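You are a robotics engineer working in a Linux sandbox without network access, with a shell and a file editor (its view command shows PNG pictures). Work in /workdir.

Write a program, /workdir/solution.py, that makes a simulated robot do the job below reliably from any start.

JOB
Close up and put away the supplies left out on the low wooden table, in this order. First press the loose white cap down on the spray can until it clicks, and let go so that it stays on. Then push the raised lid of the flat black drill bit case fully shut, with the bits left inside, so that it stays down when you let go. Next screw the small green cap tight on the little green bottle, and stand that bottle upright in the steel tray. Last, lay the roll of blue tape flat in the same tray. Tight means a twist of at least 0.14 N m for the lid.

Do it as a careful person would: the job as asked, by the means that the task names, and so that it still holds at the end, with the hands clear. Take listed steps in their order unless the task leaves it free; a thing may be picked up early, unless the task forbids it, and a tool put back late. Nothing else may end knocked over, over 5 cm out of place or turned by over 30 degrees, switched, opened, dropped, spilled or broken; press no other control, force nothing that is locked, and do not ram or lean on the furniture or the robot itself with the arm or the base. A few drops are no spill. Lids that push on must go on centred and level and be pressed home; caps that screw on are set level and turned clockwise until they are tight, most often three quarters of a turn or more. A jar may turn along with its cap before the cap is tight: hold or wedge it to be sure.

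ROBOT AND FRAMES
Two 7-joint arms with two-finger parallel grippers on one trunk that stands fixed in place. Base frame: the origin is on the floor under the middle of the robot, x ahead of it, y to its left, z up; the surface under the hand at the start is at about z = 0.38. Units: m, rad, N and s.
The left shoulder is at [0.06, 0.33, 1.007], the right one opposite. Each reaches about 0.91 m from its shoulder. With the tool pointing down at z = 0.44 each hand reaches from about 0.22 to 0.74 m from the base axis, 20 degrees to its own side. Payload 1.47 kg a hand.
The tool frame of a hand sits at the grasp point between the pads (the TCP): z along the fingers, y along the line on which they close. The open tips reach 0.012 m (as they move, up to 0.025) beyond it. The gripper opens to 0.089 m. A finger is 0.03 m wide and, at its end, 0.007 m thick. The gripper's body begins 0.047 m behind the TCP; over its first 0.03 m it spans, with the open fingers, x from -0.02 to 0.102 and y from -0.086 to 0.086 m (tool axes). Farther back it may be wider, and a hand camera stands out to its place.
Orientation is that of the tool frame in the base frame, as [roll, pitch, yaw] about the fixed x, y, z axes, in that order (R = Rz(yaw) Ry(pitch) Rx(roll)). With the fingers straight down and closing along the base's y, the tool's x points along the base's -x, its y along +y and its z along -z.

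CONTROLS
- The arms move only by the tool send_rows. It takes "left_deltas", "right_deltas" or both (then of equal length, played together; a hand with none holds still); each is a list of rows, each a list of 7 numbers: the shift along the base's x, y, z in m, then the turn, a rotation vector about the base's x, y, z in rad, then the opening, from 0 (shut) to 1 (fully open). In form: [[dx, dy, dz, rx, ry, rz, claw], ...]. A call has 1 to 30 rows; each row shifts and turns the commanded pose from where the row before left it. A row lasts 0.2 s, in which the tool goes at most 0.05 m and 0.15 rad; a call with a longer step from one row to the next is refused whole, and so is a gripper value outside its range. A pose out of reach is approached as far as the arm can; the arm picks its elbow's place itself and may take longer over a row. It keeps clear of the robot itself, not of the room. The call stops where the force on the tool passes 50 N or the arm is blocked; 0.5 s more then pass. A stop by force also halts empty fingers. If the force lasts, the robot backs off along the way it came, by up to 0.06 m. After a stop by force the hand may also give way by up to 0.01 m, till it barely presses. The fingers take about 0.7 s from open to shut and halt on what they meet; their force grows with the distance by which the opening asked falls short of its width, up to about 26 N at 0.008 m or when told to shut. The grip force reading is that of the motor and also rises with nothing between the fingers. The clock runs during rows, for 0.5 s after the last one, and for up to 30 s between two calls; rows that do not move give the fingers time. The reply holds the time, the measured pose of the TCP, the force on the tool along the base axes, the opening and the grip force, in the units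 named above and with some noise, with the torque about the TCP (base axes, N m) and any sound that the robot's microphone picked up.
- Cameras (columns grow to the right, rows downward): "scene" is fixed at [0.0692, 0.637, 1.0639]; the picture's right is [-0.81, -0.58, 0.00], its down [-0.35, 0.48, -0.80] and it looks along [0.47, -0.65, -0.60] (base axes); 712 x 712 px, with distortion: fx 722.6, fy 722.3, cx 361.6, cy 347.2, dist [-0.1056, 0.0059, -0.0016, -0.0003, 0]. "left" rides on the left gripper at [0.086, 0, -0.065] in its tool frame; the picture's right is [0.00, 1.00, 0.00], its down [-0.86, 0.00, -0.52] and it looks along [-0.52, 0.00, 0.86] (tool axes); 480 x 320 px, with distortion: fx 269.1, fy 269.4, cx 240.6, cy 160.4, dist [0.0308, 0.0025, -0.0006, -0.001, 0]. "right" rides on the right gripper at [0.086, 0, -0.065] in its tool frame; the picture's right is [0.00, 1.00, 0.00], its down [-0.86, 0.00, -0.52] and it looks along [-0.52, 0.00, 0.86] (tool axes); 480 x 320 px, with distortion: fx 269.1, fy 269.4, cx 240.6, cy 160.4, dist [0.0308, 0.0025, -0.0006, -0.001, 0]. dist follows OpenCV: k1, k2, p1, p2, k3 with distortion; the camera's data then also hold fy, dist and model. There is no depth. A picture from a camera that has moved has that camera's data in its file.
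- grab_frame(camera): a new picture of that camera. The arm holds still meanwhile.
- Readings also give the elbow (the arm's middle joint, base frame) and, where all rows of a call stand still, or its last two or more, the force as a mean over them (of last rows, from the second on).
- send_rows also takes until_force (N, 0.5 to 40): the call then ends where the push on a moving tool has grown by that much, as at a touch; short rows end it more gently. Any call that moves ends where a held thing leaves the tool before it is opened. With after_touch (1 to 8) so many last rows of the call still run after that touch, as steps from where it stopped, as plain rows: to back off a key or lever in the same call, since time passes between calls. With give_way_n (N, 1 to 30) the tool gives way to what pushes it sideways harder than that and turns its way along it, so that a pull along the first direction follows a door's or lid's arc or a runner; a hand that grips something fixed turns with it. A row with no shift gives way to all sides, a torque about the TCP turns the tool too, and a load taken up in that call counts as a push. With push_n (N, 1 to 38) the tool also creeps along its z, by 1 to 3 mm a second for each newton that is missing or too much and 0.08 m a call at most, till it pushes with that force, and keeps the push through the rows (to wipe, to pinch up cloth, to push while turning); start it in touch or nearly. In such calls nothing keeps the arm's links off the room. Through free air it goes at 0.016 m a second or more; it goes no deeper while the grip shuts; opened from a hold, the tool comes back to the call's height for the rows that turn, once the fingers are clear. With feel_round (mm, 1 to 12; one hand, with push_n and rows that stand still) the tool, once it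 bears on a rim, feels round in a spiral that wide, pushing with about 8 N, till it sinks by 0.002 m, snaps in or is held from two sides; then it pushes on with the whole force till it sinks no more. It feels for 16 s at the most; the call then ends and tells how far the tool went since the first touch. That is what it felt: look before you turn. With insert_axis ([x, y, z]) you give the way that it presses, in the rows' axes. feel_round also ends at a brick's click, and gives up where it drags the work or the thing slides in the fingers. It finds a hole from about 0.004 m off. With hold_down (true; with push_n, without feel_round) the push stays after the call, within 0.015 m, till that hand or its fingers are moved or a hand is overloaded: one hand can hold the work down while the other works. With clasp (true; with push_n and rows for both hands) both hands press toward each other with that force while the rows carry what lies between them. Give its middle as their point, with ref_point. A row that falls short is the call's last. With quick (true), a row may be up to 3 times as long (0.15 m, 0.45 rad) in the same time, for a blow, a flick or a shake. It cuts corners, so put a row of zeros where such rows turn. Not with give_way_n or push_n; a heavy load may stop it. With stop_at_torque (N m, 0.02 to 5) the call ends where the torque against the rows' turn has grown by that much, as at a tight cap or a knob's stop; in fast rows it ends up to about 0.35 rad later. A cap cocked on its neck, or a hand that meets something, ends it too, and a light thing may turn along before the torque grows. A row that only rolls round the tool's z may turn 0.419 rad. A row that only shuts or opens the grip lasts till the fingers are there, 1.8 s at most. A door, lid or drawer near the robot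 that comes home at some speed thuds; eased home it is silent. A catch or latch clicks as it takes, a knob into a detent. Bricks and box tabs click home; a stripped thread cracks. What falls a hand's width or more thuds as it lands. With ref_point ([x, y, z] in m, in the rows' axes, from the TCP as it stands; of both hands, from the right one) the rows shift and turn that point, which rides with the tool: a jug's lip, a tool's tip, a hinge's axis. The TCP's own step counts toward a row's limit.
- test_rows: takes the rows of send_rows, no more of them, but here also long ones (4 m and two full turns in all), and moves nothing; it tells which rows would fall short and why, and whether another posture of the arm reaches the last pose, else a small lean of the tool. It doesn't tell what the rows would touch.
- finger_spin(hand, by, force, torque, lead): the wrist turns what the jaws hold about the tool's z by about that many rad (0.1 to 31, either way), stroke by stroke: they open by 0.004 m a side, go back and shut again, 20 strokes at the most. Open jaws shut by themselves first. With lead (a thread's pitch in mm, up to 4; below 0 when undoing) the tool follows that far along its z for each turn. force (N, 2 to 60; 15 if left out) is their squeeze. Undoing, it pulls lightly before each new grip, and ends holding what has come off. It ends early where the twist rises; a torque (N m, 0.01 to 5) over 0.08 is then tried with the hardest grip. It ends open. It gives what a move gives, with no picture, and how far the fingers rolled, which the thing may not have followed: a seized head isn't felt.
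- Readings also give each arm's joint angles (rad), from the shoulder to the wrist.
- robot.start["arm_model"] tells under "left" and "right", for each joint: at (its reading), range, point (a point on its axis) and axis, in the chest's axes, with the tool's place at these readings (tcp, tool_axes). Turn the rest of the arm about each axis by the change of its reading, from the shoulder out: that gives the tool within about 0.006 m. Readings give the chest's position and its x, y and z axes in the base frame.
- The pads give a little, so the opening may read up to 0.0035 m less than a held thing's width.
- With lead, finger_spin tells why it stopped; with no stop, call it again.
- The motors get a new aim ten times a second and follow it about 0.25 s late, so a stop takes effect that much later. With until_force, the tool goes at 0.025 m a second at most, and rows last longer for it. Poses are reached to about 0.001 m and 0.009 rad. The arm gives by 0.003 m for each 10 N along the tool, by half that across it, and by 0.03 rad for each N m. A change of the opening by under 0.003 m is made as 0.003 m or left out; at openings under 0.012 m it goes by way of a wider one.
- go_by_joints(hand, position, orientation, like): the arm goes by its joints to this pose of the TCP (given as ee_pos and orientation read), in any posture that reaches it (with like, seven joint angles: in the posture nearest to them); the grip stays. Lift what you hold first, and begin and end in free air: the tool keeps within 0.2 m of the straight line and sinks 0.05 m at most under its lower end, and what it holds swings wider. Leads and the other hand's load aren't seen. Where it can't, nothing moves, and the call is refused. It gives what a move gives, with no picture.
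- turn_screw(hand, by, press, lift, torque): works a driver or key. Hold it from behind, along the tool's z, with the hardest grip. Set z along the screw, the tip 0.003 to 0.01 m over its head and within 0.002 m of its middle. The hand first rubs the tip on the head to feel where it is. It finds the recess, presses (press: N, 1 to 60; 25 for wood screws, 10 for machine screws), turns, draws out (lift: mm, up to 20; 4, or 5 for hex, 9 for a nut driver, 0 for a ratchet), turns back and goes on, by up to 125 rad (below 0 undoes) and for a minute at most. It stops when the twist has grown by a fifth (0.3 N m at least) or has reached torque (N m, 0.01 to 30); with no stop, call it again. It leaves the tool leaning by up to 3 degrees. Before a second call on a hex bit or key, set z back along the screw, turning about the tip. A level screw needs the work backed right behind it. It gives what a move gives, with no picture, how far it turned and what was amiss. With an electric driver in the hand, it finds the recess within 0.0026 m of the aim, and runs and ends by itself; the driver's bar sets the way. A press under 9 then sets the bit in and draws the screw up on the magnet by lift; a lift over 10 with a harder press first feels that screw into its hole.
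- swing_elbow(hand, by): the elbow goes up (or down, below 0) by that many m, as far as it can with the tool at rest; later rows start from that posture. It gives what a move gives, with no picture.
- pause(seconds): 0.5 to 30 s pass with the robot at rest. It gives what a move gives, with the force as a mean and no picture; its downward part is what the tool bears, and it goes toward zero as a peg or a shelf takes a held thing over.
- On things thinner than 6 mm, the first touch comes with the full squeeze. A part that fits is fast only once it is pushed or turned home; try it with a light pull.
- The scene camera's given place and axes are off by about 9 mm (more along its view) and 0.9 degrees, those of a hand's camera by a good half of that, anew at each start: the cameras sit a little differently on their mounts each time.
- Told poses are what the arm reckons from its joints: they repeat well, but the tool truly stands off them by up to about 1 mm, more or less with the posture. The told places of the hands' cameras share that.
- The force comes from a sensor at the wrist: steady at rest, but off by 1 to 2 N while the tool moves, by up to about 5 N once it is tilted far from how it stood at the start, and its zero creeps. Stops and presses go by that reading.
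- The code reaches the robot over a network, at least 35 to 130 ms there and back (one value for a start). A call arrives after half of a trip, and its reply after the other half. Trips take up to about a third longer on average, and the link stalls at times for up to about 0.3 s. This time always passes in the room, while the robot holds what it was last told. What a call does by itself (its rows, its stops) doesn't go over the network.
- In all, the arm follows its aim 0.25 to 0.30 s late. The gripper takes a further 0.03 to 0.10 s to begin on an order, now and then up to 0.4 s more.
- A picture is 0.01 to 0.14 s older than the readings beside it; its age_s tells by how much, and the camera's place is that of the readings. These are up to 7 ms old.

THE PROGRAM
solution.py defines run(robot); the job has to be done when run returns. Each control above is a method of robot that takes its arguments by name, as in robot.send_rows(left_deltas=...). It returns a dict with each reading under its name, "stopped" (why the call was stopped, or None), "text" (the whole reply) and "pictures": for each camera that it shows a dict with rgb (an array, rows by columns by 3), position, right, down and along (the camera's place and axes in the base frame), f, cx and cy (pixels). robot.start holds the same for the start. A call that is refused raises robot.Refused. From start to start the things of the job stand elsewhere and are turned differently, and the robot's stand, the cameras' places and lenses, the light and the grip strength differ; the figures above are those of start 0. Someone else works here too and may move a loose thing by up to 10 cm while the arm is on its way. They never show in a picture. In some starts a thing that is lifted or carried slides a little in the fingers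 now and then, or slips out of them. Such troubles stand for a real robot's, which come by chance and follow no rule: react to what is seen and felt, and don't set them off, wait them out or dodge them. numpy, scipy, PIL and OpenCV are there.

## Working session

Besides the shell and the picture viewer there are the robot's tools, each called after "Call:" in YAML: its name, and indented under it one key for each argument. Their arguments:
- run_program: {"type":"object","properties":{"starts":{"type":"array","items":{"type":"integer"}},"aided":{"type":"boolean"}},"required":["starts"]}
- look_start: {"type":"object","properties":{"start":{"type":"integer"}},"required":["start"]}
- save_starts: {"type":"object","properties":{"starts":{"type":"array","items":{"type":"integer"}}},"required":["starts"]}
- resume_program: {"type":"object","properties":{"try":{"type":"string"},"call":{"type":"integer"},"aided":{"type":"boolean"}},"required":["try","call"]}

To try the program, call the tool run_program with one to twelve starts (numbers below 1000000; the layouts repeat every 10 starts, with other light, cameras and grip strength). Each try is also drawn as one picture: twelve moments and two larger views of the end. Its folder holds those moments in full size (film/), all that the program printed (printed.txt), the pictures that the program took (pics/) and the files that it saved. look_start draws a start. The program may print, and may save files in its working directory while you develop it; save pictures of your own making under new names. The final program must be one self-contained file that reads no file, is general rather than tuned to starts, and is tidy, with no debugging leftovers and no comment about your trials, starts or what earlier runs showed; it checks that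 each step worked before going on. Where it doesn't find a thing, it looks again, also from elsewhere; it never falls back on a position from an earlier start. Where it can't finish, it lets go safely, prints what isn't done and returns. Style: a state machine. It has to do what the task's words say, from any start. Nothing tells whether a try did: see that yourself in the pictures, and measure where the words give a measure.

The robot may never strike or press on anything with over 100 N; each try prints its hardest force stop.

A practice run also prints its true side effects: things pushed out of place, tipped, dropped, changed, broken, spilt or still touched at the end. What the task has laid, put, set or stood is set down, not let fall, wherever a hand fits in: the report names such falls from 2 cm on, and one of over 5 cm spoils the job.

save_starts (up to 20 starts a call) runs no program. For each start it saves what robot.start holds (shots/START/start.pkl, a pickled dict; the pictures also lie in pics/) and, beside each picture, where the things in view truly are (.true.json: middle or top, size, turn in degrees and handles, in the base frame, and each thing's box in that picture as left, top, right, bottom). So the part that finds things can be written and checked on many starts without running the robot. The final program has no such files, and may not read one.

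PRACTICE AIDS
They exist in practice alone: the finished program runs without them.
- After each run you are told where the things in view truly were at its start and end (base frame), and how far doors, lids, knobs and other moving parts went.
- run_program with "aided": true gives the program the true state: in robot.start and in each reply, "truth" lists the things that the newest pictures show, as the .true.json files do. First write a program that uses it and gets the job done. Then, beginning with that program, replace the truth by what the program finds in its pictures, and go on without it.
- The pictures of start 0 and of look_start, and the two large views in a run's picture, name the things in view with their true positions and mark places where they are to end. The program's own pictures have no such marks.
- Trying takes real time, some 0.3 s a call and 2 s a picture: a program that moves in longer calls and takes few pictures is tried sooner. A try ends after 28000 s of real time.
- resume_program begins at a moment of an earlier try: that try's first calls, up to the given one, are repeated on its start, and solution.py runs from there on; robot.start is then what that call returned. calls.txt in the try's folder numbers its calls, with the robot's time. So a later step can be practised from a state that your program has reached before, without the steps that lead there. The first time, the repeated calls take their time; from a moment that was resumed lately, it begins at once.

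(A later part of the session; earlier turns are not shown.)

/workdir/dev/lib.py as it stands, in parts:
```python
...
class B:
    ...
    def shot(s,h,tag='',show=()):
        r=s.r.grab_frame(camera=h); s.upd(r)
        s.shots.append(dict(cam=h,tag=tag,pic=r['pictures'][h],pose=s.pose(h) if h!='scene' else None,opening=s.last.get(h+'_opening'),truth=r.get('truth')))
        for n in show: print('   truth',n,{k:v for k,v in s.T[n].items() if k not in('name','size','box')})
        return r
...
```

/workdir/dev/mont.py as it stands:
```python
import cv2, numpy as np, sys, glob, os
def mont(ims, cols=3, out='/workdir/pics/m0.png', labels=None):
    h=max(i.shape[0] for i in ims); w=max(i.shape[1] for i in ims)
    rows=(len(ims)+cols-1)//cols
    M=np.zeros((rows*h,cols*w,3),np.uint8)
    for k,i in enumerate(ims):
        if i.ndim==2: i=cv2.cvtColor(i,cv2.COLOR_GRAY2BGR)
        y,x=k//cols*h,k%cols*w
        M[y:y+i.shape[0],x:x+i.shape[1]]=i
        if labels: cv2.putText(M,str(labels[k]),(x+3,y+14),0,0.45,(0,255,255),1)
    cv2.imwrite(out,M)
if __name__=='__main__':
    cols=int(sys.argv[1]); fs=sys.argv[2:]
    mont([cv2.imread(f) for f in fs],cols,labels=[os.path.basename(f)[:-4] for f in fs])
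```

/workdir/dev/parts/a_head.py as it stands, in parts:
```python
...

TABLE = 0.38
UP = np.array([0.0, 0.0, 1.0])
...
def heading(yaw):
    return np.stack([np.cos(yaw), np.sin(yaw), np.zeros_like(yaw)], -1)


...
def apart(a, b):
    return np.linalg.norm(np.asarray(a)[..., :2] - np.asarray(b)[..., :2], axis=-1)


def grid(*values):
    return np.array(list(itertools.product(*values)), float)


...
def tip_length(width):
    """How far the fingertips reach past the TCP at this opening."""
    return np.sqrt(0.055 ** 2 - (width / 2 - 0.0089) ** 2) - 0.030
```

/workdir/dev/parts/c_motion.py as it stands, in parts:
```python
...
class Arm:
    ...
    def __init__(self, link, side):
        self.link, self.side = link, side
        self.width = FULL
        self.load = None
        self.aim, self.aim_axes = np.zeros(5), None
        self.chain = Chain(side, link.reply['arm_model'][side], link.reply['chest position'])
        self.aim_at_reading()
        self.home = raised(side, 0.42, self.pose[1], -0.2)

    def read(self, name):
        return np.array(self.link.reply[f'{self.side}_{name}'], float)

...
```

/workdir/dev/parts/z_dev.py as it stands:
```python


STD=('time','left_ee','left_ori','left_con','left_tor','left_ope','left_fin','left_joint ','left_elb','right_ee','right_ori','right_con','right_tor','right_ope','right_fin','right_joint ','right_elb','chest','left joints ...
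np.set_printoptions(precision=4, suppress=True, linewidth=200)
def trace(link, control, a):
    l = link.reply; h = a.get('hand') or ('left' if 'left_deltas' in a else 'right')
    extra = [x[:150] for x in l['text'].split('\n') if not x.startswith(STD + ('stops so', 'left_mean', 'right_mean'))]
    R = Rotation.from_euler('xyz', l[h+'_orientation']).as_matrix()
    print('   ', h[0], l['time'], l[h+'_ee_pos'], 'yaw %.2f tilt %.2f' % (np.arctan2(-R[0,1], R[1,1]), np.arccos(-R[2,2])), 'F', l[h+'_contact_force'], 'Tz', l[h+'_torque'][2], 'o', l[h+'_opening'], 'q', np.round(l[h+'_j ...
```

View /workdir/pics/m0.png

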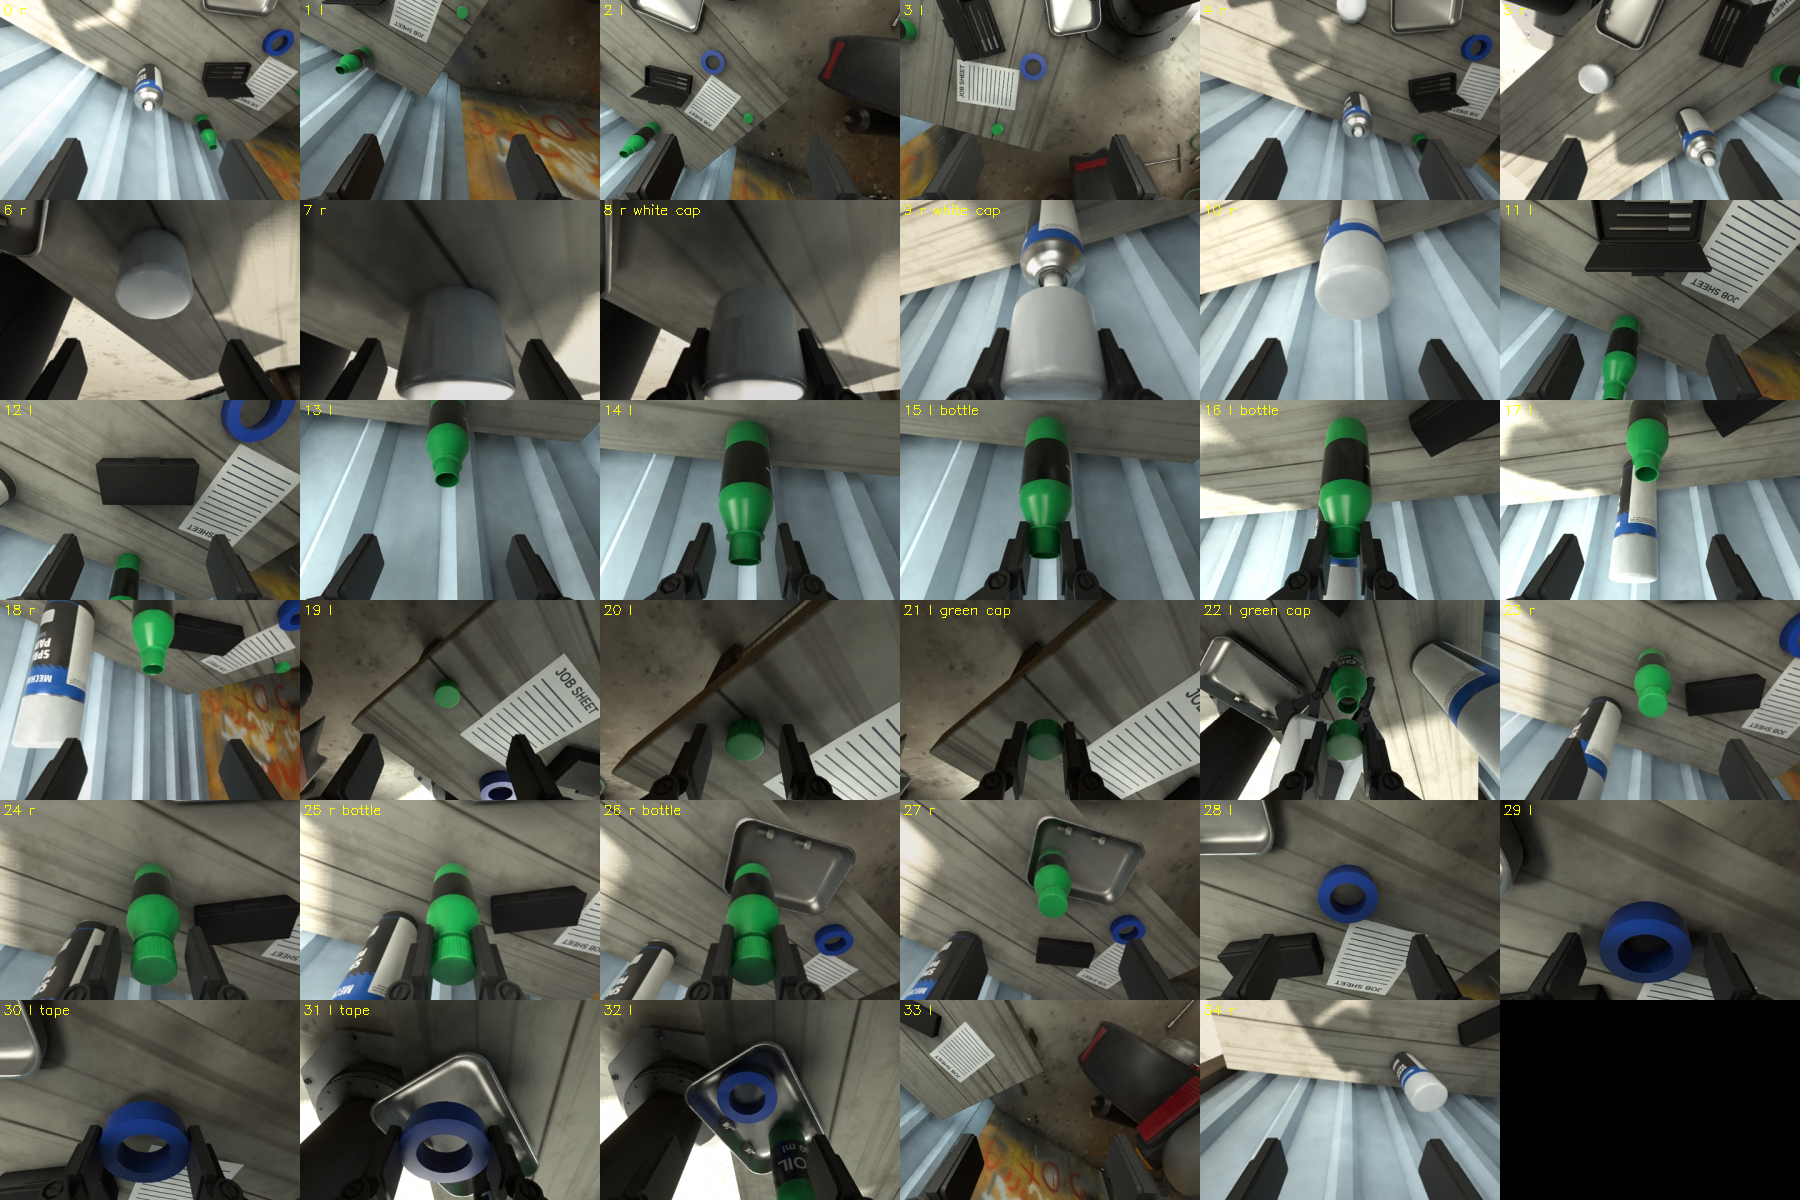

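```bash
cd /workdir/dev; cat > parts/b_camera.py <<'E'


# ---------------------------------------------------------------- cameras

class View:
    """A hand camera's picture. `mount` says how far that camera truly sits from its told place."""

    def __init__(self, picture, mount, fingers):
        self.lens = np.array([[picture['f'], 0, picture['cx']], [0, picture['fy'], picture['cy']], [0, 0, 1]])
        self.told = np.array(picture['position']), np.array([picture[k] for k in ('right', 'down', 'along')]).T
        self.mount, self.sway = mount, np.zeros(6)
        rgb, inside = (cv2.undistort(image.astype(np.float32), self.lens, np.array(picture['dist']))
                       for image in (picture['rgb'], np.ones(picture['rgb'].shape[:2])))
        self.rgb = cv2.GaussianBlur(rgb, (0, 0), 0.7)
        self.log = np.log(self.rgb + 12)
        self.clear = cv2.erode(np.uint8(inside > 0.99), np.ones((5, 5)), borderValue=0).astype(np.float32)
        for points in fingers:
            self.hide(points, self.clear)

    @property
    def eye(self):
        return self.told[0] + self.told[1] @ (self.mount + self.sway)[:3]

    @property
    def axes(self):
        return self.told[1] @ Rotation.from_rotvec((self.mount + self.sway)[3:]).as_matrix()

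    def project(self, points):
        scaled = (points - self.eye.astype(points.dtype)) @ (self.axes @ self.lens.T).astype(points.dtype)
        return np.float32(scaled[..., :2] / np.maximum(scaled[..., 2:], 0.01))

    def hide(self, points, mask):
        """Blanks what a convex body with these corners covers."""
        hull = cv2.convexHull(np.int32(self.project(points.reshape(-1, 3))))
        cv2.fillConvexPoly(mask, hull, 0)
        cv2.polylines(mask, [hull], True, 0, 5)

    def shift_on_table(self, points):
        """How the points seen on the table move (x, y) with each of the six errors of the camera's place."""
        rays = points - self.eye
        moves = np.concatenate([np.broadcast_to(self.axes.T, (len(rays), 3, 3)), np.cross(self.axes.T, rays[:, None])], 1)
        return np.swapaxes(moves - moves[..., 2:] * (rays / rays[:, 2:])[:, None], 1, 2)[:, :2]


def sample(image, pixels):
    """The picture's values at pixels (an array of any shape); zero outside it."""
    flat = pixels.reshape(-1, 2)
    rows = np.pad(flat, ((0, 1024 - len(flat) % 1024), (0, 0))).reshape(-1, 1024, 2)
    values = cv2.remap(image, rows, None, cv2.INTER_LINEAR)
    return values.reshape(-1, *image.shape[2:])[:len(flat)].reshape(pixels.shape[:-1] + image.shape[2:])


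def table_map(step):
    """Points on the plane of the table top, all over the arms' reach."""
    x, y = np.meshgrid(np.arange(0.1, 0.9, step), np.arange(-0.7, 0.7, step))
    return np.stack([x, y, np.full_like(x, TABLE)], -1).astype(np.float32)


def grain_matches(views, wall, reach):
    """Patches of the table top that two views both show: (views, place, shift, how sharply it is told)."""
    step, half = 0.00125, 14
    points, maps = table_map(step), []
    for view in views:
        pixels = view.project(points)
        grey = sample(view.log.mean(-1), pixels)
        detail = cv2.GaussianBlur(grey, (0, 0), 1.0) - cv2.GaussianBlur(grey, (0, 0), 3.5)
        detail /= np.sqrt(cv2.GaussianBlur(detail ** 2, (0, 0), 4.0) + 0.01 ** 2)
        usable = (sample(view.clear, pixels) > 0.9) & (apart(points, view.eye) < 1.3 * (view.eye[2] - TABLE))
        usable &= np.abs(points @ heading(wall[0]) - wall[1] + TABLE_DEPTH / 2) < TABLE_DEPTH / 2 + 0.01
        maps.append((detail, cv2.erode(np.uint8(usable), np.ones((2 * half + 7,) * 2), borderValue=0)))
    matches, wide = [], half + reach
    for (a, (first, in_first)), (b, (second, in_second)) in itertools.combinations(enumerate(maps), 2):
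        for i, j in wide + 20 * np.argwhere((in_first & in_second)[wide:-wide:20, wide:-wide:20]):
            fit = cv2.matchTemplate(second[i - wide:i + wide, j - wide:j + wide],
                                    first[i - half:i + half, j - half:j + half], cv2.TM_CCOEFF_NORMED)
            row, column = np.unravel_index(fit[1:-1, 1:-1].argmax(), (2 * reach - 1,) * 2)
            top = fit[row:row + 3, column:column + 3]
            cross = (top[0, 2] + top[2, 0] - top[0, 0] - top[2, 2]) / 4
            bend = [[-np.diff(top[1], 2)[0], cross], [cross, -np.diff(top[:, 1], 2)[0]]]
            if top[1, 1] > 0.6 and top.argmax() == 4 and np.linalg.det(bend) > 0:
                fine = np.linalg.solve(bend, [top[1, 2] - top[1, 0], top[2, 1] - top[0, 1]]) / 2
                shift = step * (np.array([column, row]) + 1 - reach + np.clip(fine, -1, 1))
                matches.append((a, b, points[i, j], shift, np.linalg.cholesky(bend).T / (step * np.sqrt(1.05 - top[1, 1]))))
    return [np.array(column) for column in zip(*matches)]


def calibrate(views, wall):
    """Corrects the cameras' mounts so that the grain of the table top falls together in all views."""
    count = len(views)
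    shared = np.kron([[a.mount is b.mount for b in views] for a in views], np.diag([0.003 ** 2] * 3 + [0.006 ** 2] * 3))
    spread = shared + np.kron(np.eye(count), np.diag([0.0004 ** 2] * 3 + [0.0006 ** 2] * 3))
    for reach, scales in ((16, (12, 8, 5, 3, 2, 1, 1)), (5, (2, 1, 0.5, 0.5)), (3, (0.5, 0.5))):
        matches = grain_matches(views, wall, reach)
        if not matches:
            return
        first, second, places, shifts, sharpness = matches
        slopes = np.zeros((len(places), 2, count, 6))
        for k, view in enumerate(views):
            slopes[:, :, k] = (1.0 * (first == k) - (second == k))[:, None, None] * view.shift_on_table(places)
        slopes = sharpness @ slopes.reshape(len(places), 2, -1)
        errors = np.concatenate([view.mount + view.sway for view in views])
        wanted = (sharpness @ shifts[..., None])[..., 0] + slopes @ errors
        for scale in scales:
            weights = 1 / (1 + np.sum((wanted - slopes @ errors) ** 2, 1) / scale ** 2) ** 2
            weighed = (slopes * weights[:, None, None]).reshape(-1, 6 * count).T / scale ** 2
            errors = np.linalg.solve(weighed @ slopes.reshape(-1, 6 * count) + np.linalg.inv(spread), weighed @ wanted.ravel())
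        print('    calibrate', len(places), 'good %.0f' % weights.sum(), 'median %.2f' % np.median(np.linalg.norm(wanted - slopes @ errors, axis=1)))  #DEV
        for view, mount, error in zip(views, (shared @ np.linalg.solve(spread, errors)).reshape(-1, 6), errors.reshape(-1, 6)):
            view.mount[:], view.sway = mount, error - mount


def finger_corners(position, axes, width):
    """The corners of two boxes round each finger, in the base frame."""
    tip, pad = tip_length(width), width / 2
    boxes = [grid([-0.017, 0.017], [pad - 0.002, pad + 0.011], [tip + 0.002, tip - 0.06]),
             grid([-0.02, 0.02], [pad - 0.002, pad + 0.03], [tip - 0.032, tip - 0.07])]
    return [position + (box * [1, side, 1]) @ axes.T for box in boxes for side in (-1, 1)]
E
sed -i 's/^TABLE = 0.38$/TABLE, TABLE_DEPTH = 0.38, 0.43/' parts/a_head.py
cat > vs.py <<'E'
"""dev helpers for vision"""
import pickle,sys,types,os,time,glob,numpy as np,cv2
from mont import mont
np.set_printoptions(precision=4,suppress=True,linewidth=200)
PARTS=[f for f in('a_head.py','b_camera.py','b_shapes.py','b_vision.py','c_motion.py') if os.path.exists('/workdir/dev/parts/'+f)]
src=''.join(open('/workdir/dev/parts/'+f).read() for f in PARTS)
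open('/tmp/vsol.py','w').write(src)
S=types.ModuleType('S'); sys.modules['S']=S; exec(compile(src,'/tmp/vsol.py','exec'),S.__dict__)
NAMES={'spray can':S.CAN,'empty oil bottle':S.BOTTLE,'insulating tape':S.TAPE,'parts tray':S.TRAY,'drill bit case':S.CASE}
def named(truth):
    return {((S.WHITE_CAP if t['size'][0]>.05 else S.GREEN_CAP) if t['name']=='lid' else NAMES.get(t['name'],t['name'])):t for t in truth}
def load(run):
    """views (hand cameras), mounts, truth at start, wall"""
    sh=pickle.load(open(f'/workdir/runs/{run}/shots.pkl','rb')); T={}
    if 'T' in sh[-1]: T=named(sh[-1]['T'].values()); sh=sh[:-1]
    else:
        for s in sh[:7][::-1]: T.update(named(s['truth']))
    mounts={'left':np.zeros(6),'right':np.zeros(6)}; V=[]
    for s in sh:
        if s['cam']=='scene': continue
        v=S.View(s['pic'],mounts[s['cam']],S.finger_corners(np.array(s['pose'][0]),s['pose'][1],s.get('opening') or .0888)); v.shot=s; v.cam=s['cam']; v.truth=named(s.get('truth') or []); V.append(v)
    A=-0.579; wall=(A,0.604+(np.array(T['drill bit case lid']['pivot'][:2])-[0.538,0.06])@S.heading(np.array(A))[:2])
    return V,mounts,T,wall
def bgr(v,gain=1): return np.uint8(np.clip(255*(v.rgb[...,::-1]/255)**gain,0,255)).copy()
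E
cat > v1.py <<'E'
from vs import *
V,M,T,wall=load('011_start1')
for i,v in enumerate(V):
    p,R=v.shot['pose']; print(i,v.cam,np.array(p),'yaw %.2f tilt %.2f'%(np.arctan2(-R[0,1],R[1,1]),np.arccos(-R[2,2])),v.shot.get('tag'))
t=time.time(); S.calibrate(V,wall); print(time.time()-t,M)
print(np.std([v.sway for v in V],0))
for sub in (V[0::2],V[1::2]):
    for m in M.values(): m[:]=0
    for v in V: v.sway=np.zeros(6)
    S.calibrate(sub,wall); print(M)
E
python3 v1.py
```

```text
0 right [ 0.5214 -0.2054  0.7009] yaw 0.00 tilt 0.00 start
1 left [0.5498 0.2135 0.7452] yaw 0.00 tilt 0.00 start
2 left [0.5649 0.1318 0.72  ] yaw -0.43 tilt 0.15 survey
3 left [0.4827 0.042  0.7207] yaw 0.92 tilt 0.20 survey
4 left [0.4923 0.0768 0.7202] yaw -0.18 tilt 0.30 survey
5 right [ 0.4148 -0.135   0.7197] yaw -0.58 tilt 0.20 survey
6 right [ 0.4155 -0.1361  0.7194] yaw -1.58 tilt 0.20 survey
7 right [ 0.4361 -0.0308  0.7198] yaw 0.40 tilt 0.30 survey
8 right [ 0.2802 -0.1697  0.5305] yaw -0.50 tilt 0.00 wcap
9 right [ 0.2798 -0.1699  0.4757] yaw -0.50 tilt 0.00 wcap
10 right [ 0.4605 -0.1859  0.6495] yaw -0.30 tilt 0.20 spray can
11 right [ 0.4946 -0.1963  0.6086] yaw -0.30 tilt 0.20 spray can
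12 right [ 0.31   -0.0035  0.5652] yaw 0.20 tilt 0.30 parts tray
13 left [0.5058 0.0193 0.6005] yaw -0.20 tilt 0.10 case
14 left [0.5158 0.0054 0.54  ] yaw 0.20 tilt 0.10 case
15 left [ 0.6127 -0.0007  0.6379] yaw -0.40 tilt 0.40 empty oil bottle
16 left [ 0.6413 -0.0125  0.5695] yaw -0.40 tilt 0.40 empty oil bottle
17 left [0.5591 0.2505 0.4665] yaw -0.00 tilt 0.00 gcap
18 left [0.43   0.12   0.4689] yaw -0.00 tilt 0.00 insulating tape
19 left [ 0.3109 -0.0017  0.5452] yaw -0.20 tilt 0.00 parts tray
    calibrate 6311 good 2929 median 0.64
    calibrate 5384 good 2594 median 0.32
    calibrate 4697 good 2716 median 0.23
7.926767110824585 {'left': array([-0.0001,  0.    , -0.0024,  0.0119, -0.0052, -0.0045]), 'right': array([ 0.0047, -0.0028,  0.0064,  0.0037, -0.0032,  0.0012])}
[0.0003 0.0003 0.0003 0.0004 0.0002 0.0005]
    calibrate 1197 good 518 median 0.76
    calibrate 982 good 457 median 0.33
    calibrate 823 good 492 median 0.22
{'left': array([ 0.0007, -0.    , -0.0022,  0.0126, -0.0054, -0.0052]), 'right': array([ 0.0051, -0.0029,  0.0062,  0.0043, -0.0024,  0.0004])}
    calibrate 1478 good 680 median 0.63
    calibrate 1293 good 591 median 0.35
    calibrate 1155 good 650 median 0.25
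{'left': array([-0.0006, -0.0002, -0.0026,  0.0107, -0.0056, -0.0035]), 'right': array([ 0.0035, -0.0027,  0.0062,  0.0036, -0.0029,  0.0024])}
```

```bash
cd /workdir/dev && cat build.sh && wc -l parts/* && cat parts/a_head.py && cat parts/b_camera.py
```

```text
cd /workdir/dev/parts
if [ "$1" = truth ]; then cat a_head.py b_truth.py c_motion.py d_job.py z_dev.py > /workdir/solution.py
elif [ "$1" = final ]; then cat a_head.py b_vision.py c_motion.py d_job.py | grep -v '#DEV' > /workdir/solution.py
else cat a_head.py b_vision.py c_motion.py d_job.py z_dev.py > /workdir/solution.py; fi
python3 -m py_compile /workdir/solution.py
[ "$1" = final ] || sed -i 's/^def run(robot):/def run(robot):\n    import sys; sys.stdout=open("log.txt","w",buffering=1)/' /workdir/solution.py
   90 parts/a_head.py
  117 parts/b_camera.py
   50 parts/b_truth.py
  426 parts/c_motion.py
  643 parts/d_job.py
    9 parts/z_dev.py
 1335 total
"""Closes up the supplies on the low table and puts them away, as a state machine.

A hand's pose is [x, y, z, yaw, tilt]: yaw is the heading that points away from the hand's
camera, and tilt swings the fingers from straight down toward that heading. The fingers
always close along a level line, so a thing that is held stays upright at any yaw.
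"""
import enum
import itertools
from dataclasses import dataclass, field

import cv2
import numpy as np
from scipy.spatial.transform import Rotation

TABLE, TABLE_DEPTH = 0.38, 0.43
UP = np.array([0.0, 0.0, 1.0])
FULL = 0.0888
SHOULDER = {'left': np.array([0.06, 0.33, 1.007]), 'right': np.array([0.06, -0.33, 1.007])}
OUTWARD = {'left': 1.0, 'right': -1.0}

CAN, WHITE_CAP, CASE = 'spray can', 'white cap', 'drill bit case'
BOTTLE, GREEN_CAP, TAPE, TRAY = 'bottle', 'green cap', 'tape', 'tray'
RADIUS = {CAN: 0.033, WHITE_CAP: 0.033, BOTTLE: 0.022, GREEN_CAP: 0.014, TAPE: 0.031}
HEIGHT = {CAN: 0.179, WHITE_CAP: 0.051, BOTTLE: 0.128, GREEN_CAP: 0.016, TAPE: 0.019}
CAP_SEAT = {CAN: 0.147, BOTTLE: 0.118}
NECK = 0.011
# The height on a thing's axis at which the pads take it, and how far past the TCP that point lies.
GRASP = {WHITE_CAP: (0.038, 0.0), BOTTLE: (0.119, 0.012), GREEN_CAP: (0.0105, 0.018), TAPE: (0.011, 0.014)}
CASE_SIZE = (0.028, 0.06, 0.02)
TRAY_FLOOR, TRAY_RIM = (0.071, 0.046, 0.004), (0.08, 0.055, 0.025)


class Setback(Exception):
    """A step did not work out; the job goes on from a fresh look."""


@dataclass
class Thing:
    """Where a thing is: the middle of its foot, its turn, and the way its own top points."""
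    name: str
    at: np.ndarray
    yaw: float = 0.0
    axis: np.ndarray = field(default_factory=UP.copy)
    lid: float = 0.0
    closed: bool = False


def unit(v):
    return v / (np.linalg.norm(v, axis=-1, keepdims=True) + 1e-12)


def wrap(angle):
    return (angle + np.pi) % (2 * np.pi) - np.pi


def heading(yaw):
    return np.stack([np.cos(yaw), np.sin(yaw), np.zeros_like(yaw)], -1)


def turned(yaw):
    return Rotation.from_euler('z', yaw).as_matrix()


def apart(a, b):
    return np.linalg.norm(np.asarray(a)[..., :2] - np.asarray(b)[..., :2], axis=-1)


def grid(*values):
    return np.array(list(itertools.product(*values)), float)


def pose_of(point, yaw, tilt):
    yaw, tilt, _ = np.broadcast_arrays(yaw, tilt, np.asarray(point)[..., 0])
    return np.concatenate([np.broadcast_to(point, yaw.shape + (3,)), yaw[..., None], tilt[..., None]], -1)


def moved(pose, shift=(0, 0, 0), up=0.0, yaw=0.0, tilt=0.0):
    return pose + pose_of(np.asarray(shift) + up * UP, yaw, tilt)


def tool_axes(pose):
    ahead, tilt = heading(pose[..., 3]), pose[..., 4, None]
    x = -np.cos(tilt) * ahead - np.sin(tilt) * UP
    z = np.sin(tilt) * ahead - np.cos(tilt) * UP
    return np.stack([x, np.cross(z, x), z], -1)


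def tip_length(width):
    """How far the fingertips reach past the TCP at this opening."""
    return np.sqrt(0.055 ** 2 - (width / 2 - 0.0089) ** 2) - 0.030


# ---------------------------------------------------------------- cameras

class View:
    """A hand camera's picture. `mount` says how far that camera truly sits from its told place."""

    def __init__(self, picture, mount, fingers):
        self.lens = np.array([[picture['f'], 0, picture['cx']], [0, picture['fy'], picture['cy']], [0, 0, 1]])
        self.told = np.array(picture['position']), np.array([picture[k] for k in ('right', 'down', 'along')]).T
        self.mount, self.sway = mount, np.zeros(6)
        rgb, inside = (cv2.undistort(image.astype(np.float32), self.lens, np.array(picture['dist']))
                       for image in (picture['rgb'], np.ones(picture['rgb'].shape[:2])))
        self.rgb = cv2.GaussianBlur(rgb, (0, 0), 0.7)
        self.log = np.log(self.rgb + 12)
        self.clear = cv2.erode(np.uint8(inside > 0.99), np.ones((5, 5)), borderValue=0).astype(np.float32)
        for points in fingers:
            self.hide(points, self.clear)

    @property
    def eye(self):
        return self.told[0] + self.told[1] @ (self.mount + self.sway)[:3]

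    @property
    def axes(self):
        return self.told[1] @ Rotation.from_rotvec((self.mount + self.sway)[3:]).as_matrix()

    def project(self, points):
        scaled = (points - self.eye.astype(points.dtype)) @ (self.axes @ self.lens.T).astype(points.dtype)
        return np.float32(scaled[..., :2] / np.maximum(scaled[..., 2:], 0.01))

    def hide(self, points, mask):
        """Blanks what a convex body with these corners covers."""
        hull = cv2.convexHull(np.int32(self.project(points.reshape(-1, 3))))
        cv2.fillConvexPoly(mask, hull, 0)
        cv2.polylines(mask, [hull], True, 0, 5)

    def shift_on_table(self, points):
        """How the points seen on the table move (x, y) with each of the six errors of the camera's place."""
        rays = points - self.eye
        moves = np.concatenate([np.broadcast_to(self.axes.T, (len(rays), 3, 3)), np.cross(self.axes.T, rays[:, None])], 1)
        return np.swapaxes(moves - moves[..., 2:] * (rays / rays[:, 2:])[:, None], 1, 2)[:, :2]


def sample(image, pixels):
    """The picture's values at pixels (an array of any shape); zero outside it."""
    flat = pixels.reshape(-1, 2)
    rows = np.pad(flat, ((0, 1024 - len(flat) % 1024), (0, 0))).reshape(-1, 1024, 2)
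    values = cv2.remap(image, rows, None, cv2.INTER_LINEAR)
    return values.reshape(-1, *image.shape[2:])[:len(flat)].reshape(pixels.shape[:-1] + image.shape[2:])


def table_map(step):
    """Points on the plane of the table top, all over the arms' reach."""
    x, y = np.meshgrid(np.arange(0.1, 0.9, step), np.arange(-0.7, 0.7, step))
    return np.stack([x, y, np.full_like(x, TABLE)], -1).astype(np.float32)


def grain_matches(views, wall, reach):
    """Patches of the table top that two views both show: (views, place, shift, how sharply it is told)."""
    step, half = 0.00125, 14
    points, maps = table_map(step), []
    for view in views:
        pixels = view.project(points)
        grey = sample(view.log.mean(-1), pixels)
        detail = cv2.GaussianBlur(grey, (0, 0), 1.0) - cv2.GaussianBlur(grey, (0, 0), 3.5)
        detail /= np.sqrt(cv2.GaussianBlur(detail ** 2, (0, 0), 4.0) + 0.01 ** 2)
        usable = (sample(view.clear, pixels) > 0.9) & (apart(points, view.eye) < 1.3 * (view.eye[2] - TABLE))
        usable &= np.abs(points @ heading(wall[0]) - wall[1] + TABLE_DEPTH / 2) < TABLE_DEPTH / 2 + 0.01
        maps.append((detail, cv2.erode(np.uint8(usable), np.ones((2 * half + 7,) * 2), borderValue=0)))
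    matches, wide = [], half + reach
    for (a, (first, in_first)), (b, (second, in_second)) in itertools.combinations(enumerate(maps), 2):
        for i, j in wide + 20 * np.argwhere((in_first & in_second)[wide:-wide:20, wide:-wide:20]):
            fit = cv2.matchTemplate(second[i - wide:i + wide, j - wide:j + wide],
                                    first[i - half:i + half, j - half:j + half], cv2.TM_CCOEFF_NORMED)
            row, column = np.unravel_index(fit[1:-1, 1:-1].argmax(), (2 * reach - 1,) * 2)
            top = fit[row:row + 3, column:column + 3]
            cross = (top[0, 2] + top[2, 0] - top[0, 0] - top[2, 2]) / 4
            bend = [[-np.diff(top[1], 2)[0], cross], [cross, -np.diff(top[:, 1], 2)[0]]]
            if top[1, 1] > 0.6 and top.argmax() == 4 and np.linalg.det(bend) > 0:
                fine = np.linalg.solve(bend, [top[1, 2] - top[1, 0], top[2, 1] - top[0, 1]]) / 2
                shift = step * (np.array([column, row]) + 1 - reach + np.clip(fine, -1, 1))
                matches.append((a, b, points[i, j], shift, np.linalg.cholesky(bend).T / (step * np.sqrt(1.05 - top[1, 1]))))
    return [np.array(column) for column in zip(*matches)]


def calibrate(views, wall):
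    """Corrects the cameras' mounts so that the grain of the table top falls together in all views."""
    count = len(views)
    shared = np.kron([[a.mount is b.mount for b in views] for a in views], np.diag([0.003 ** 2] * 3 + [0.006 ** 2] * 3))
    spread = shared + np.kron(np.eye(count), np.diag([0.0004 ** 2] * 3 + [0.0006 ** 2] * 3))
    for reach, scales in ((16, (12, 8, 5, 3, 2, 1, 1)), (5, (2, 1, 0.5, 0.5)), (3, (0.5, 0.5))):
        matches = grain_matches(views, wall, reach)
        if not matches:
            return
        first, second, places, shifts, sharpness = matches
        slopes = np.zeros((len(places), 2, count, 6))
        for k, view in enumerate(views):
            slopes[:, :, k] = (1.0 * (first == k) - (second == k))[:, None, None] * view.shift_on_table(places)
        slopes = sharpness @ slopes.reshape(len(places), 2, -1)
        errors = np.concatenate([view.mount + view.sway for view in views])
        wanted = (sharpness @ shifts[..., None])[..., 0] + slopes @ errors
        for scale in scales:
            weights = 1 / (1 + np.sum((wanted - slopes @ errors) ** 2, 1) / scale ** 2) ** 2
            weighed = (slopes * weights[:, None, None]).reshape(-1, 6 * count).T / scale ** 2
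            errors = np.linalg.solve(weighed @ slopes.reshape(-1, 6 * count) + np.linalg.inv(spread), weighed @ wanted.ravel())
        print('    calibrate', len(places), 'good %.0f' % weights.sum(), 'median %.2f' % np.median(np.linalg.norm(wanted - slopes @ errors, axis=1)))  #DEV
        for view, mount, error in zip(views, (shared @ np.linalg.solve(spread, errors)).reshape(-1, 6), errors.reshape(-1, 6)):
            view.mount[:], view.sway = mount, error - mount


def finger_corners(position, axes, width):
    """The corners of two boxes round each finger, in the base frame."""
    tip, pad = tip_length(width), width / 2
    boxes = [grid([-0.017, 0.017], [pad - 0.002, pad + 0.011], [tip + 0.002, tip - 0.06]),
             grid([-0.02, 0.02], [pad - 0.002, pad + 0.03], [tip - 0.032, tip - 0.07])]
    return [position + (box * [1, side, 1]) @ axes.T for box in boxes for side in (-1, 1)]
```

```bash
cd /workdir/dev && cat parts/b_truth.py && cat vs.py && cat v0.py v1.py && cat parts/z_dev.py
```

```text
import pickle
class Sight:
    """truth stand-in"""
    NAMES = {'spray can': CAN, 'empty oil bottle': BOTTLE, 'insulating tape': TAPE, 'parts tray': TRAY, 'drill bit case': CASE}
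    def __init__(self, robot, room):
        self.robot, self.room, self.T, self.shots = robot, room, {}, []
        for c, p in robot.start['pictures'].items(): self.shots.append(dict(cam=c, pic=p, truth=robot.start['truth'], tag='start', pose=None if c=='scene' else (np.array(robot.start[c+'_ee_pos']), Rotation.from_euler('xyz', robot.start[c+'_orientation']).as_matrix()), opening=robot.start.get(c+'_opening')))
        self.note(robot.start['truth']); self.first = True
    def note(self, truth):
        seen = {}
        for t in truth:
            n = t['name']
            n = (WHITE_CAP if t['size'][0] > 0.05 else GREEN_CAP) if n == 'lid' else self.NAMES.get(n, n)
            if n in RADIUS and n in self.T and (apart(t['centre'], self.T[n]['centre']) > 0.004 or abs(t['tilt'] - self.T[n]['tilt']) > 1): print('    truth', n, t['centre'], 'tilt', t['tilt'])
            self.T[n] = seen[n] = t
        return seen
    def look(self, arm):
        r = self.robot.grab_frame(camera=arm.side)
        self.shots.append(dict(cam=arm.side, pic=r['pictures'][arm.side], truth=r['truth'], pose=(arm.pose[:3], arm.axes), opening=float(arm.read('opening')), load=arm.load and arm.load.name, tag=''))
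        pickle.dump(self.shots, open('shots.pkl', 'wb'))
        self.latest = self.note(r['truth']); return self.latest
    def find(self, name, views, anywhere=False):
        if not any(name in v for v in views): print('    unseen', name); return False
        self.put(name); return True
    def put(self, name):
        t = self.T[name]; th = Thing(name, np.array([*t['centre'][:2], max(t['foot_top_z'][0], TABLE)]))
        if name == TRAY:
            th.yaw = np.radians(t['yaw']); self.room.bolts = [np.array([-0.04, 0.041, 0]), np.array([0.009, 0.041, 0])]
        if name == CASE:
            th.yaw = np.radians(t['yaw'] + 90); th.lid = np.radians(self.T['drill bit case lid']['now']); th.closed = th.lid < 0.03
        for a, b in ((CAN, WHITE_CAP), (BOTTLE, GREEN_CAP)):
            on = apart(self.T[a]['centre'], self.T[b]['centre']) < 0.012 and abs(self.T[b]['foot_top_z'][0] - self.T[a]['foot_top_z'][0] - CAP_SEAT[a]) < 0.006
            if name == a: th.closed = on
            if name == b and on: self.room.things.pop(name, None); return
        if t.get('tilt', 0) > 8: print('    FALLEN', name, t); raise SystemExit
        self.room.things[name] = th
    def survey(self, views):
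        for n in (CAN, WHITE_CAP, CASE, BOTTLE, GREEN_CAP, TAPE, TRAY): self.put(n)
        if self.first:
            self.first = False
            A = -0.579; self.room.wall = (A, 0.614 + (np.array(self.T['drill bit case lid']['pivot'][:2]) - [0.538, 0.06]) @ heading(A)[:2] - 0.01)
            self.room.footprints = [t.at for t in self.room.things.values()]
    def inspect_load(self, arm, view):
        t = view.get(arm.load.name)
        if t:
            foot = (np.array(t['centre']) - UP * t['size'][2] / 2 - arm.pose[:3]) @ arm.axes
            print('    in hand', arm.load.name, 'change', foot - arm.load.foot, 'tilt', t['tilt'])
            if np.abs(foot - arm.load.foot).max() > 0.0015: arm.load.foot = foot
"""dev helpers for vision"""
import pickle,sys,types,os,time,glob,numpy as np,cv2
from mont import mont
np.set_printoptions(precision=4,suppress=True,linewidth=200)
PARTS=[f for f in('a_head.py','b_camera.py','b_shapes.py','b_vision.py','c_motion.py') if os.path.exists('/workdir/dev/parts/'+f)]
src=''.join(open('/workdir/dev/parts/'+f).read() for f in PARTS)
open('/tmp/vsol.py','w').write(src)
S=types.ModuleType('S'); sys.modules['S']=S; exec(compile(src,'/tmp/vsol.py','exec'),S.__dict__)
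NAMES={'spray can':S.CAN,'empty oil bottle':S.BOTTLE,'insulating tape':S.TAPE,'parts tray':S.TRAY,'drill bit case':S.CASE}
def named(truth):
    return {((S.WHITE_CAP if t['size'][0]>.05 else S.GREEN_CAP) if t['name']=='lid' else NAMES.get(t['name'],t['name'])):t for t in truth}
def load(run):
    """views (hand cameras), mounts, truth at start, wall"""
    sh=pickle.load(open(f'/workdir/runs/{run}/shots.pkl','rb')); T={}
    if 'T' in sh[-1]: T=named(sh[-1]['T'].values()); sh=sh[:-1]
    else:
        for s in sh[:7][::-1]: T.update(named(s['truth']))
    mounts={'left':np.zeros(6),'right':np.zeros(6)}; V=[]
    for s in sh:
        if s['cam']=='scene': continue
        v=S.View(s['pic'],mounts[s['cam']],S.finger_corners(np.array(s['pose'][0]),s['pose'][1],s.get('opening') or .0888)); v.shot=s; v.cam=s['cam']; v.truth=named(s.get('truth') or []); V.append(v)
    A=-0.579; wall=(A,0.604+(np.array(T['drill bit case lid']['pivot'][:2])-[0.538,0.06])@S.heading(np.array(A))[:2])
    return V,mounts,T,wall
def bgr(v,gain=1): return np.uint8(np.clip(255*(v.rgb[...,::-1]/255)**gain,0,255)).copy()
import pickle,sys,numpy as np,cv2
from mont import mont
S=pickle.load(open(f'/workdir/runs/{sys.argv[1]}/shots.pkl','rb'))
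H=[s for s in S if s['cam']!='scene']
print(len(S),len(H))
idx=[int(a) for a in sys.argv[2:]] or range(len(H))
sc=1 if len(idx)<=9 else .625
mont([cv2.resize(H[i]['pic']['rgb'][...,::-1],None,fx=sc,fy=sc,interpolation=cv2.INTER_AREA) for i in idx],3 if sc==1 else 6,labels=[f"{i} {H[i]['cam'][0]} {H[i].get('load') or ''}" for i in idx])
from vs import *
V,M,T,wall=load('011_start1')
for i,v in enumerate(V):
    p,R=v.shot['pose']; print(i,v.cam,np.array(p),'yaw %.2f tilt %.2f'%(np.arctan2(-R[0,1],R[1,1]),np.arccos(-R[2,2])),v.shot.get('tag'))
t=time.time(); S.calibrate(V,wall); print(time.time()-t,M)
print(np.std([v.sway for v in V],0))
for sub in (V[0::2],V[1::2]):
    for m in M.values(): m[:]=0
    for v in V: v.sway=np.zeros(6)
    S.calibrate(sub,wall); print(M)


STD=('time','left_ee','left_ori','left_con','left_tor','left_ope','left_fin','left_joint ','left_elb','right_ee','right_ori','right_con','right_tor','right_ope','right_fin','right_joint ','right_elb','chest','left joints','right joints')
np.set_printoptions(precision=4, suppress=True, linewidth=200)
def trace(link, control, a):
    l = link.reply; h = a.get('hand') or ('left' if 'left_deltas' in a else 'right')
    extra = [x[:150] for x in l['text'].split('\n') if not x.startswith(STD + ('stops so', 'left_mean', 'right_mean'))]
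    R = Rotation.from_euler('xyz', l[h+'_orientation']).as_matrix()
    print('   ', h[0], l['time'], l[h+'_ee_pos'], 'yaw %.2f tilt %.2f' % (np.arctan2(-R[0,1], R[1,1]), np.arccos(-R[2,2])), 'F', l[h+'_contact_force'], 'Tz', l[h+'_torque'][2], 'o', l[h+'_opening'], 'q', np.round(l[h+'_joint angles'], 1).tolist(), *extra)
```

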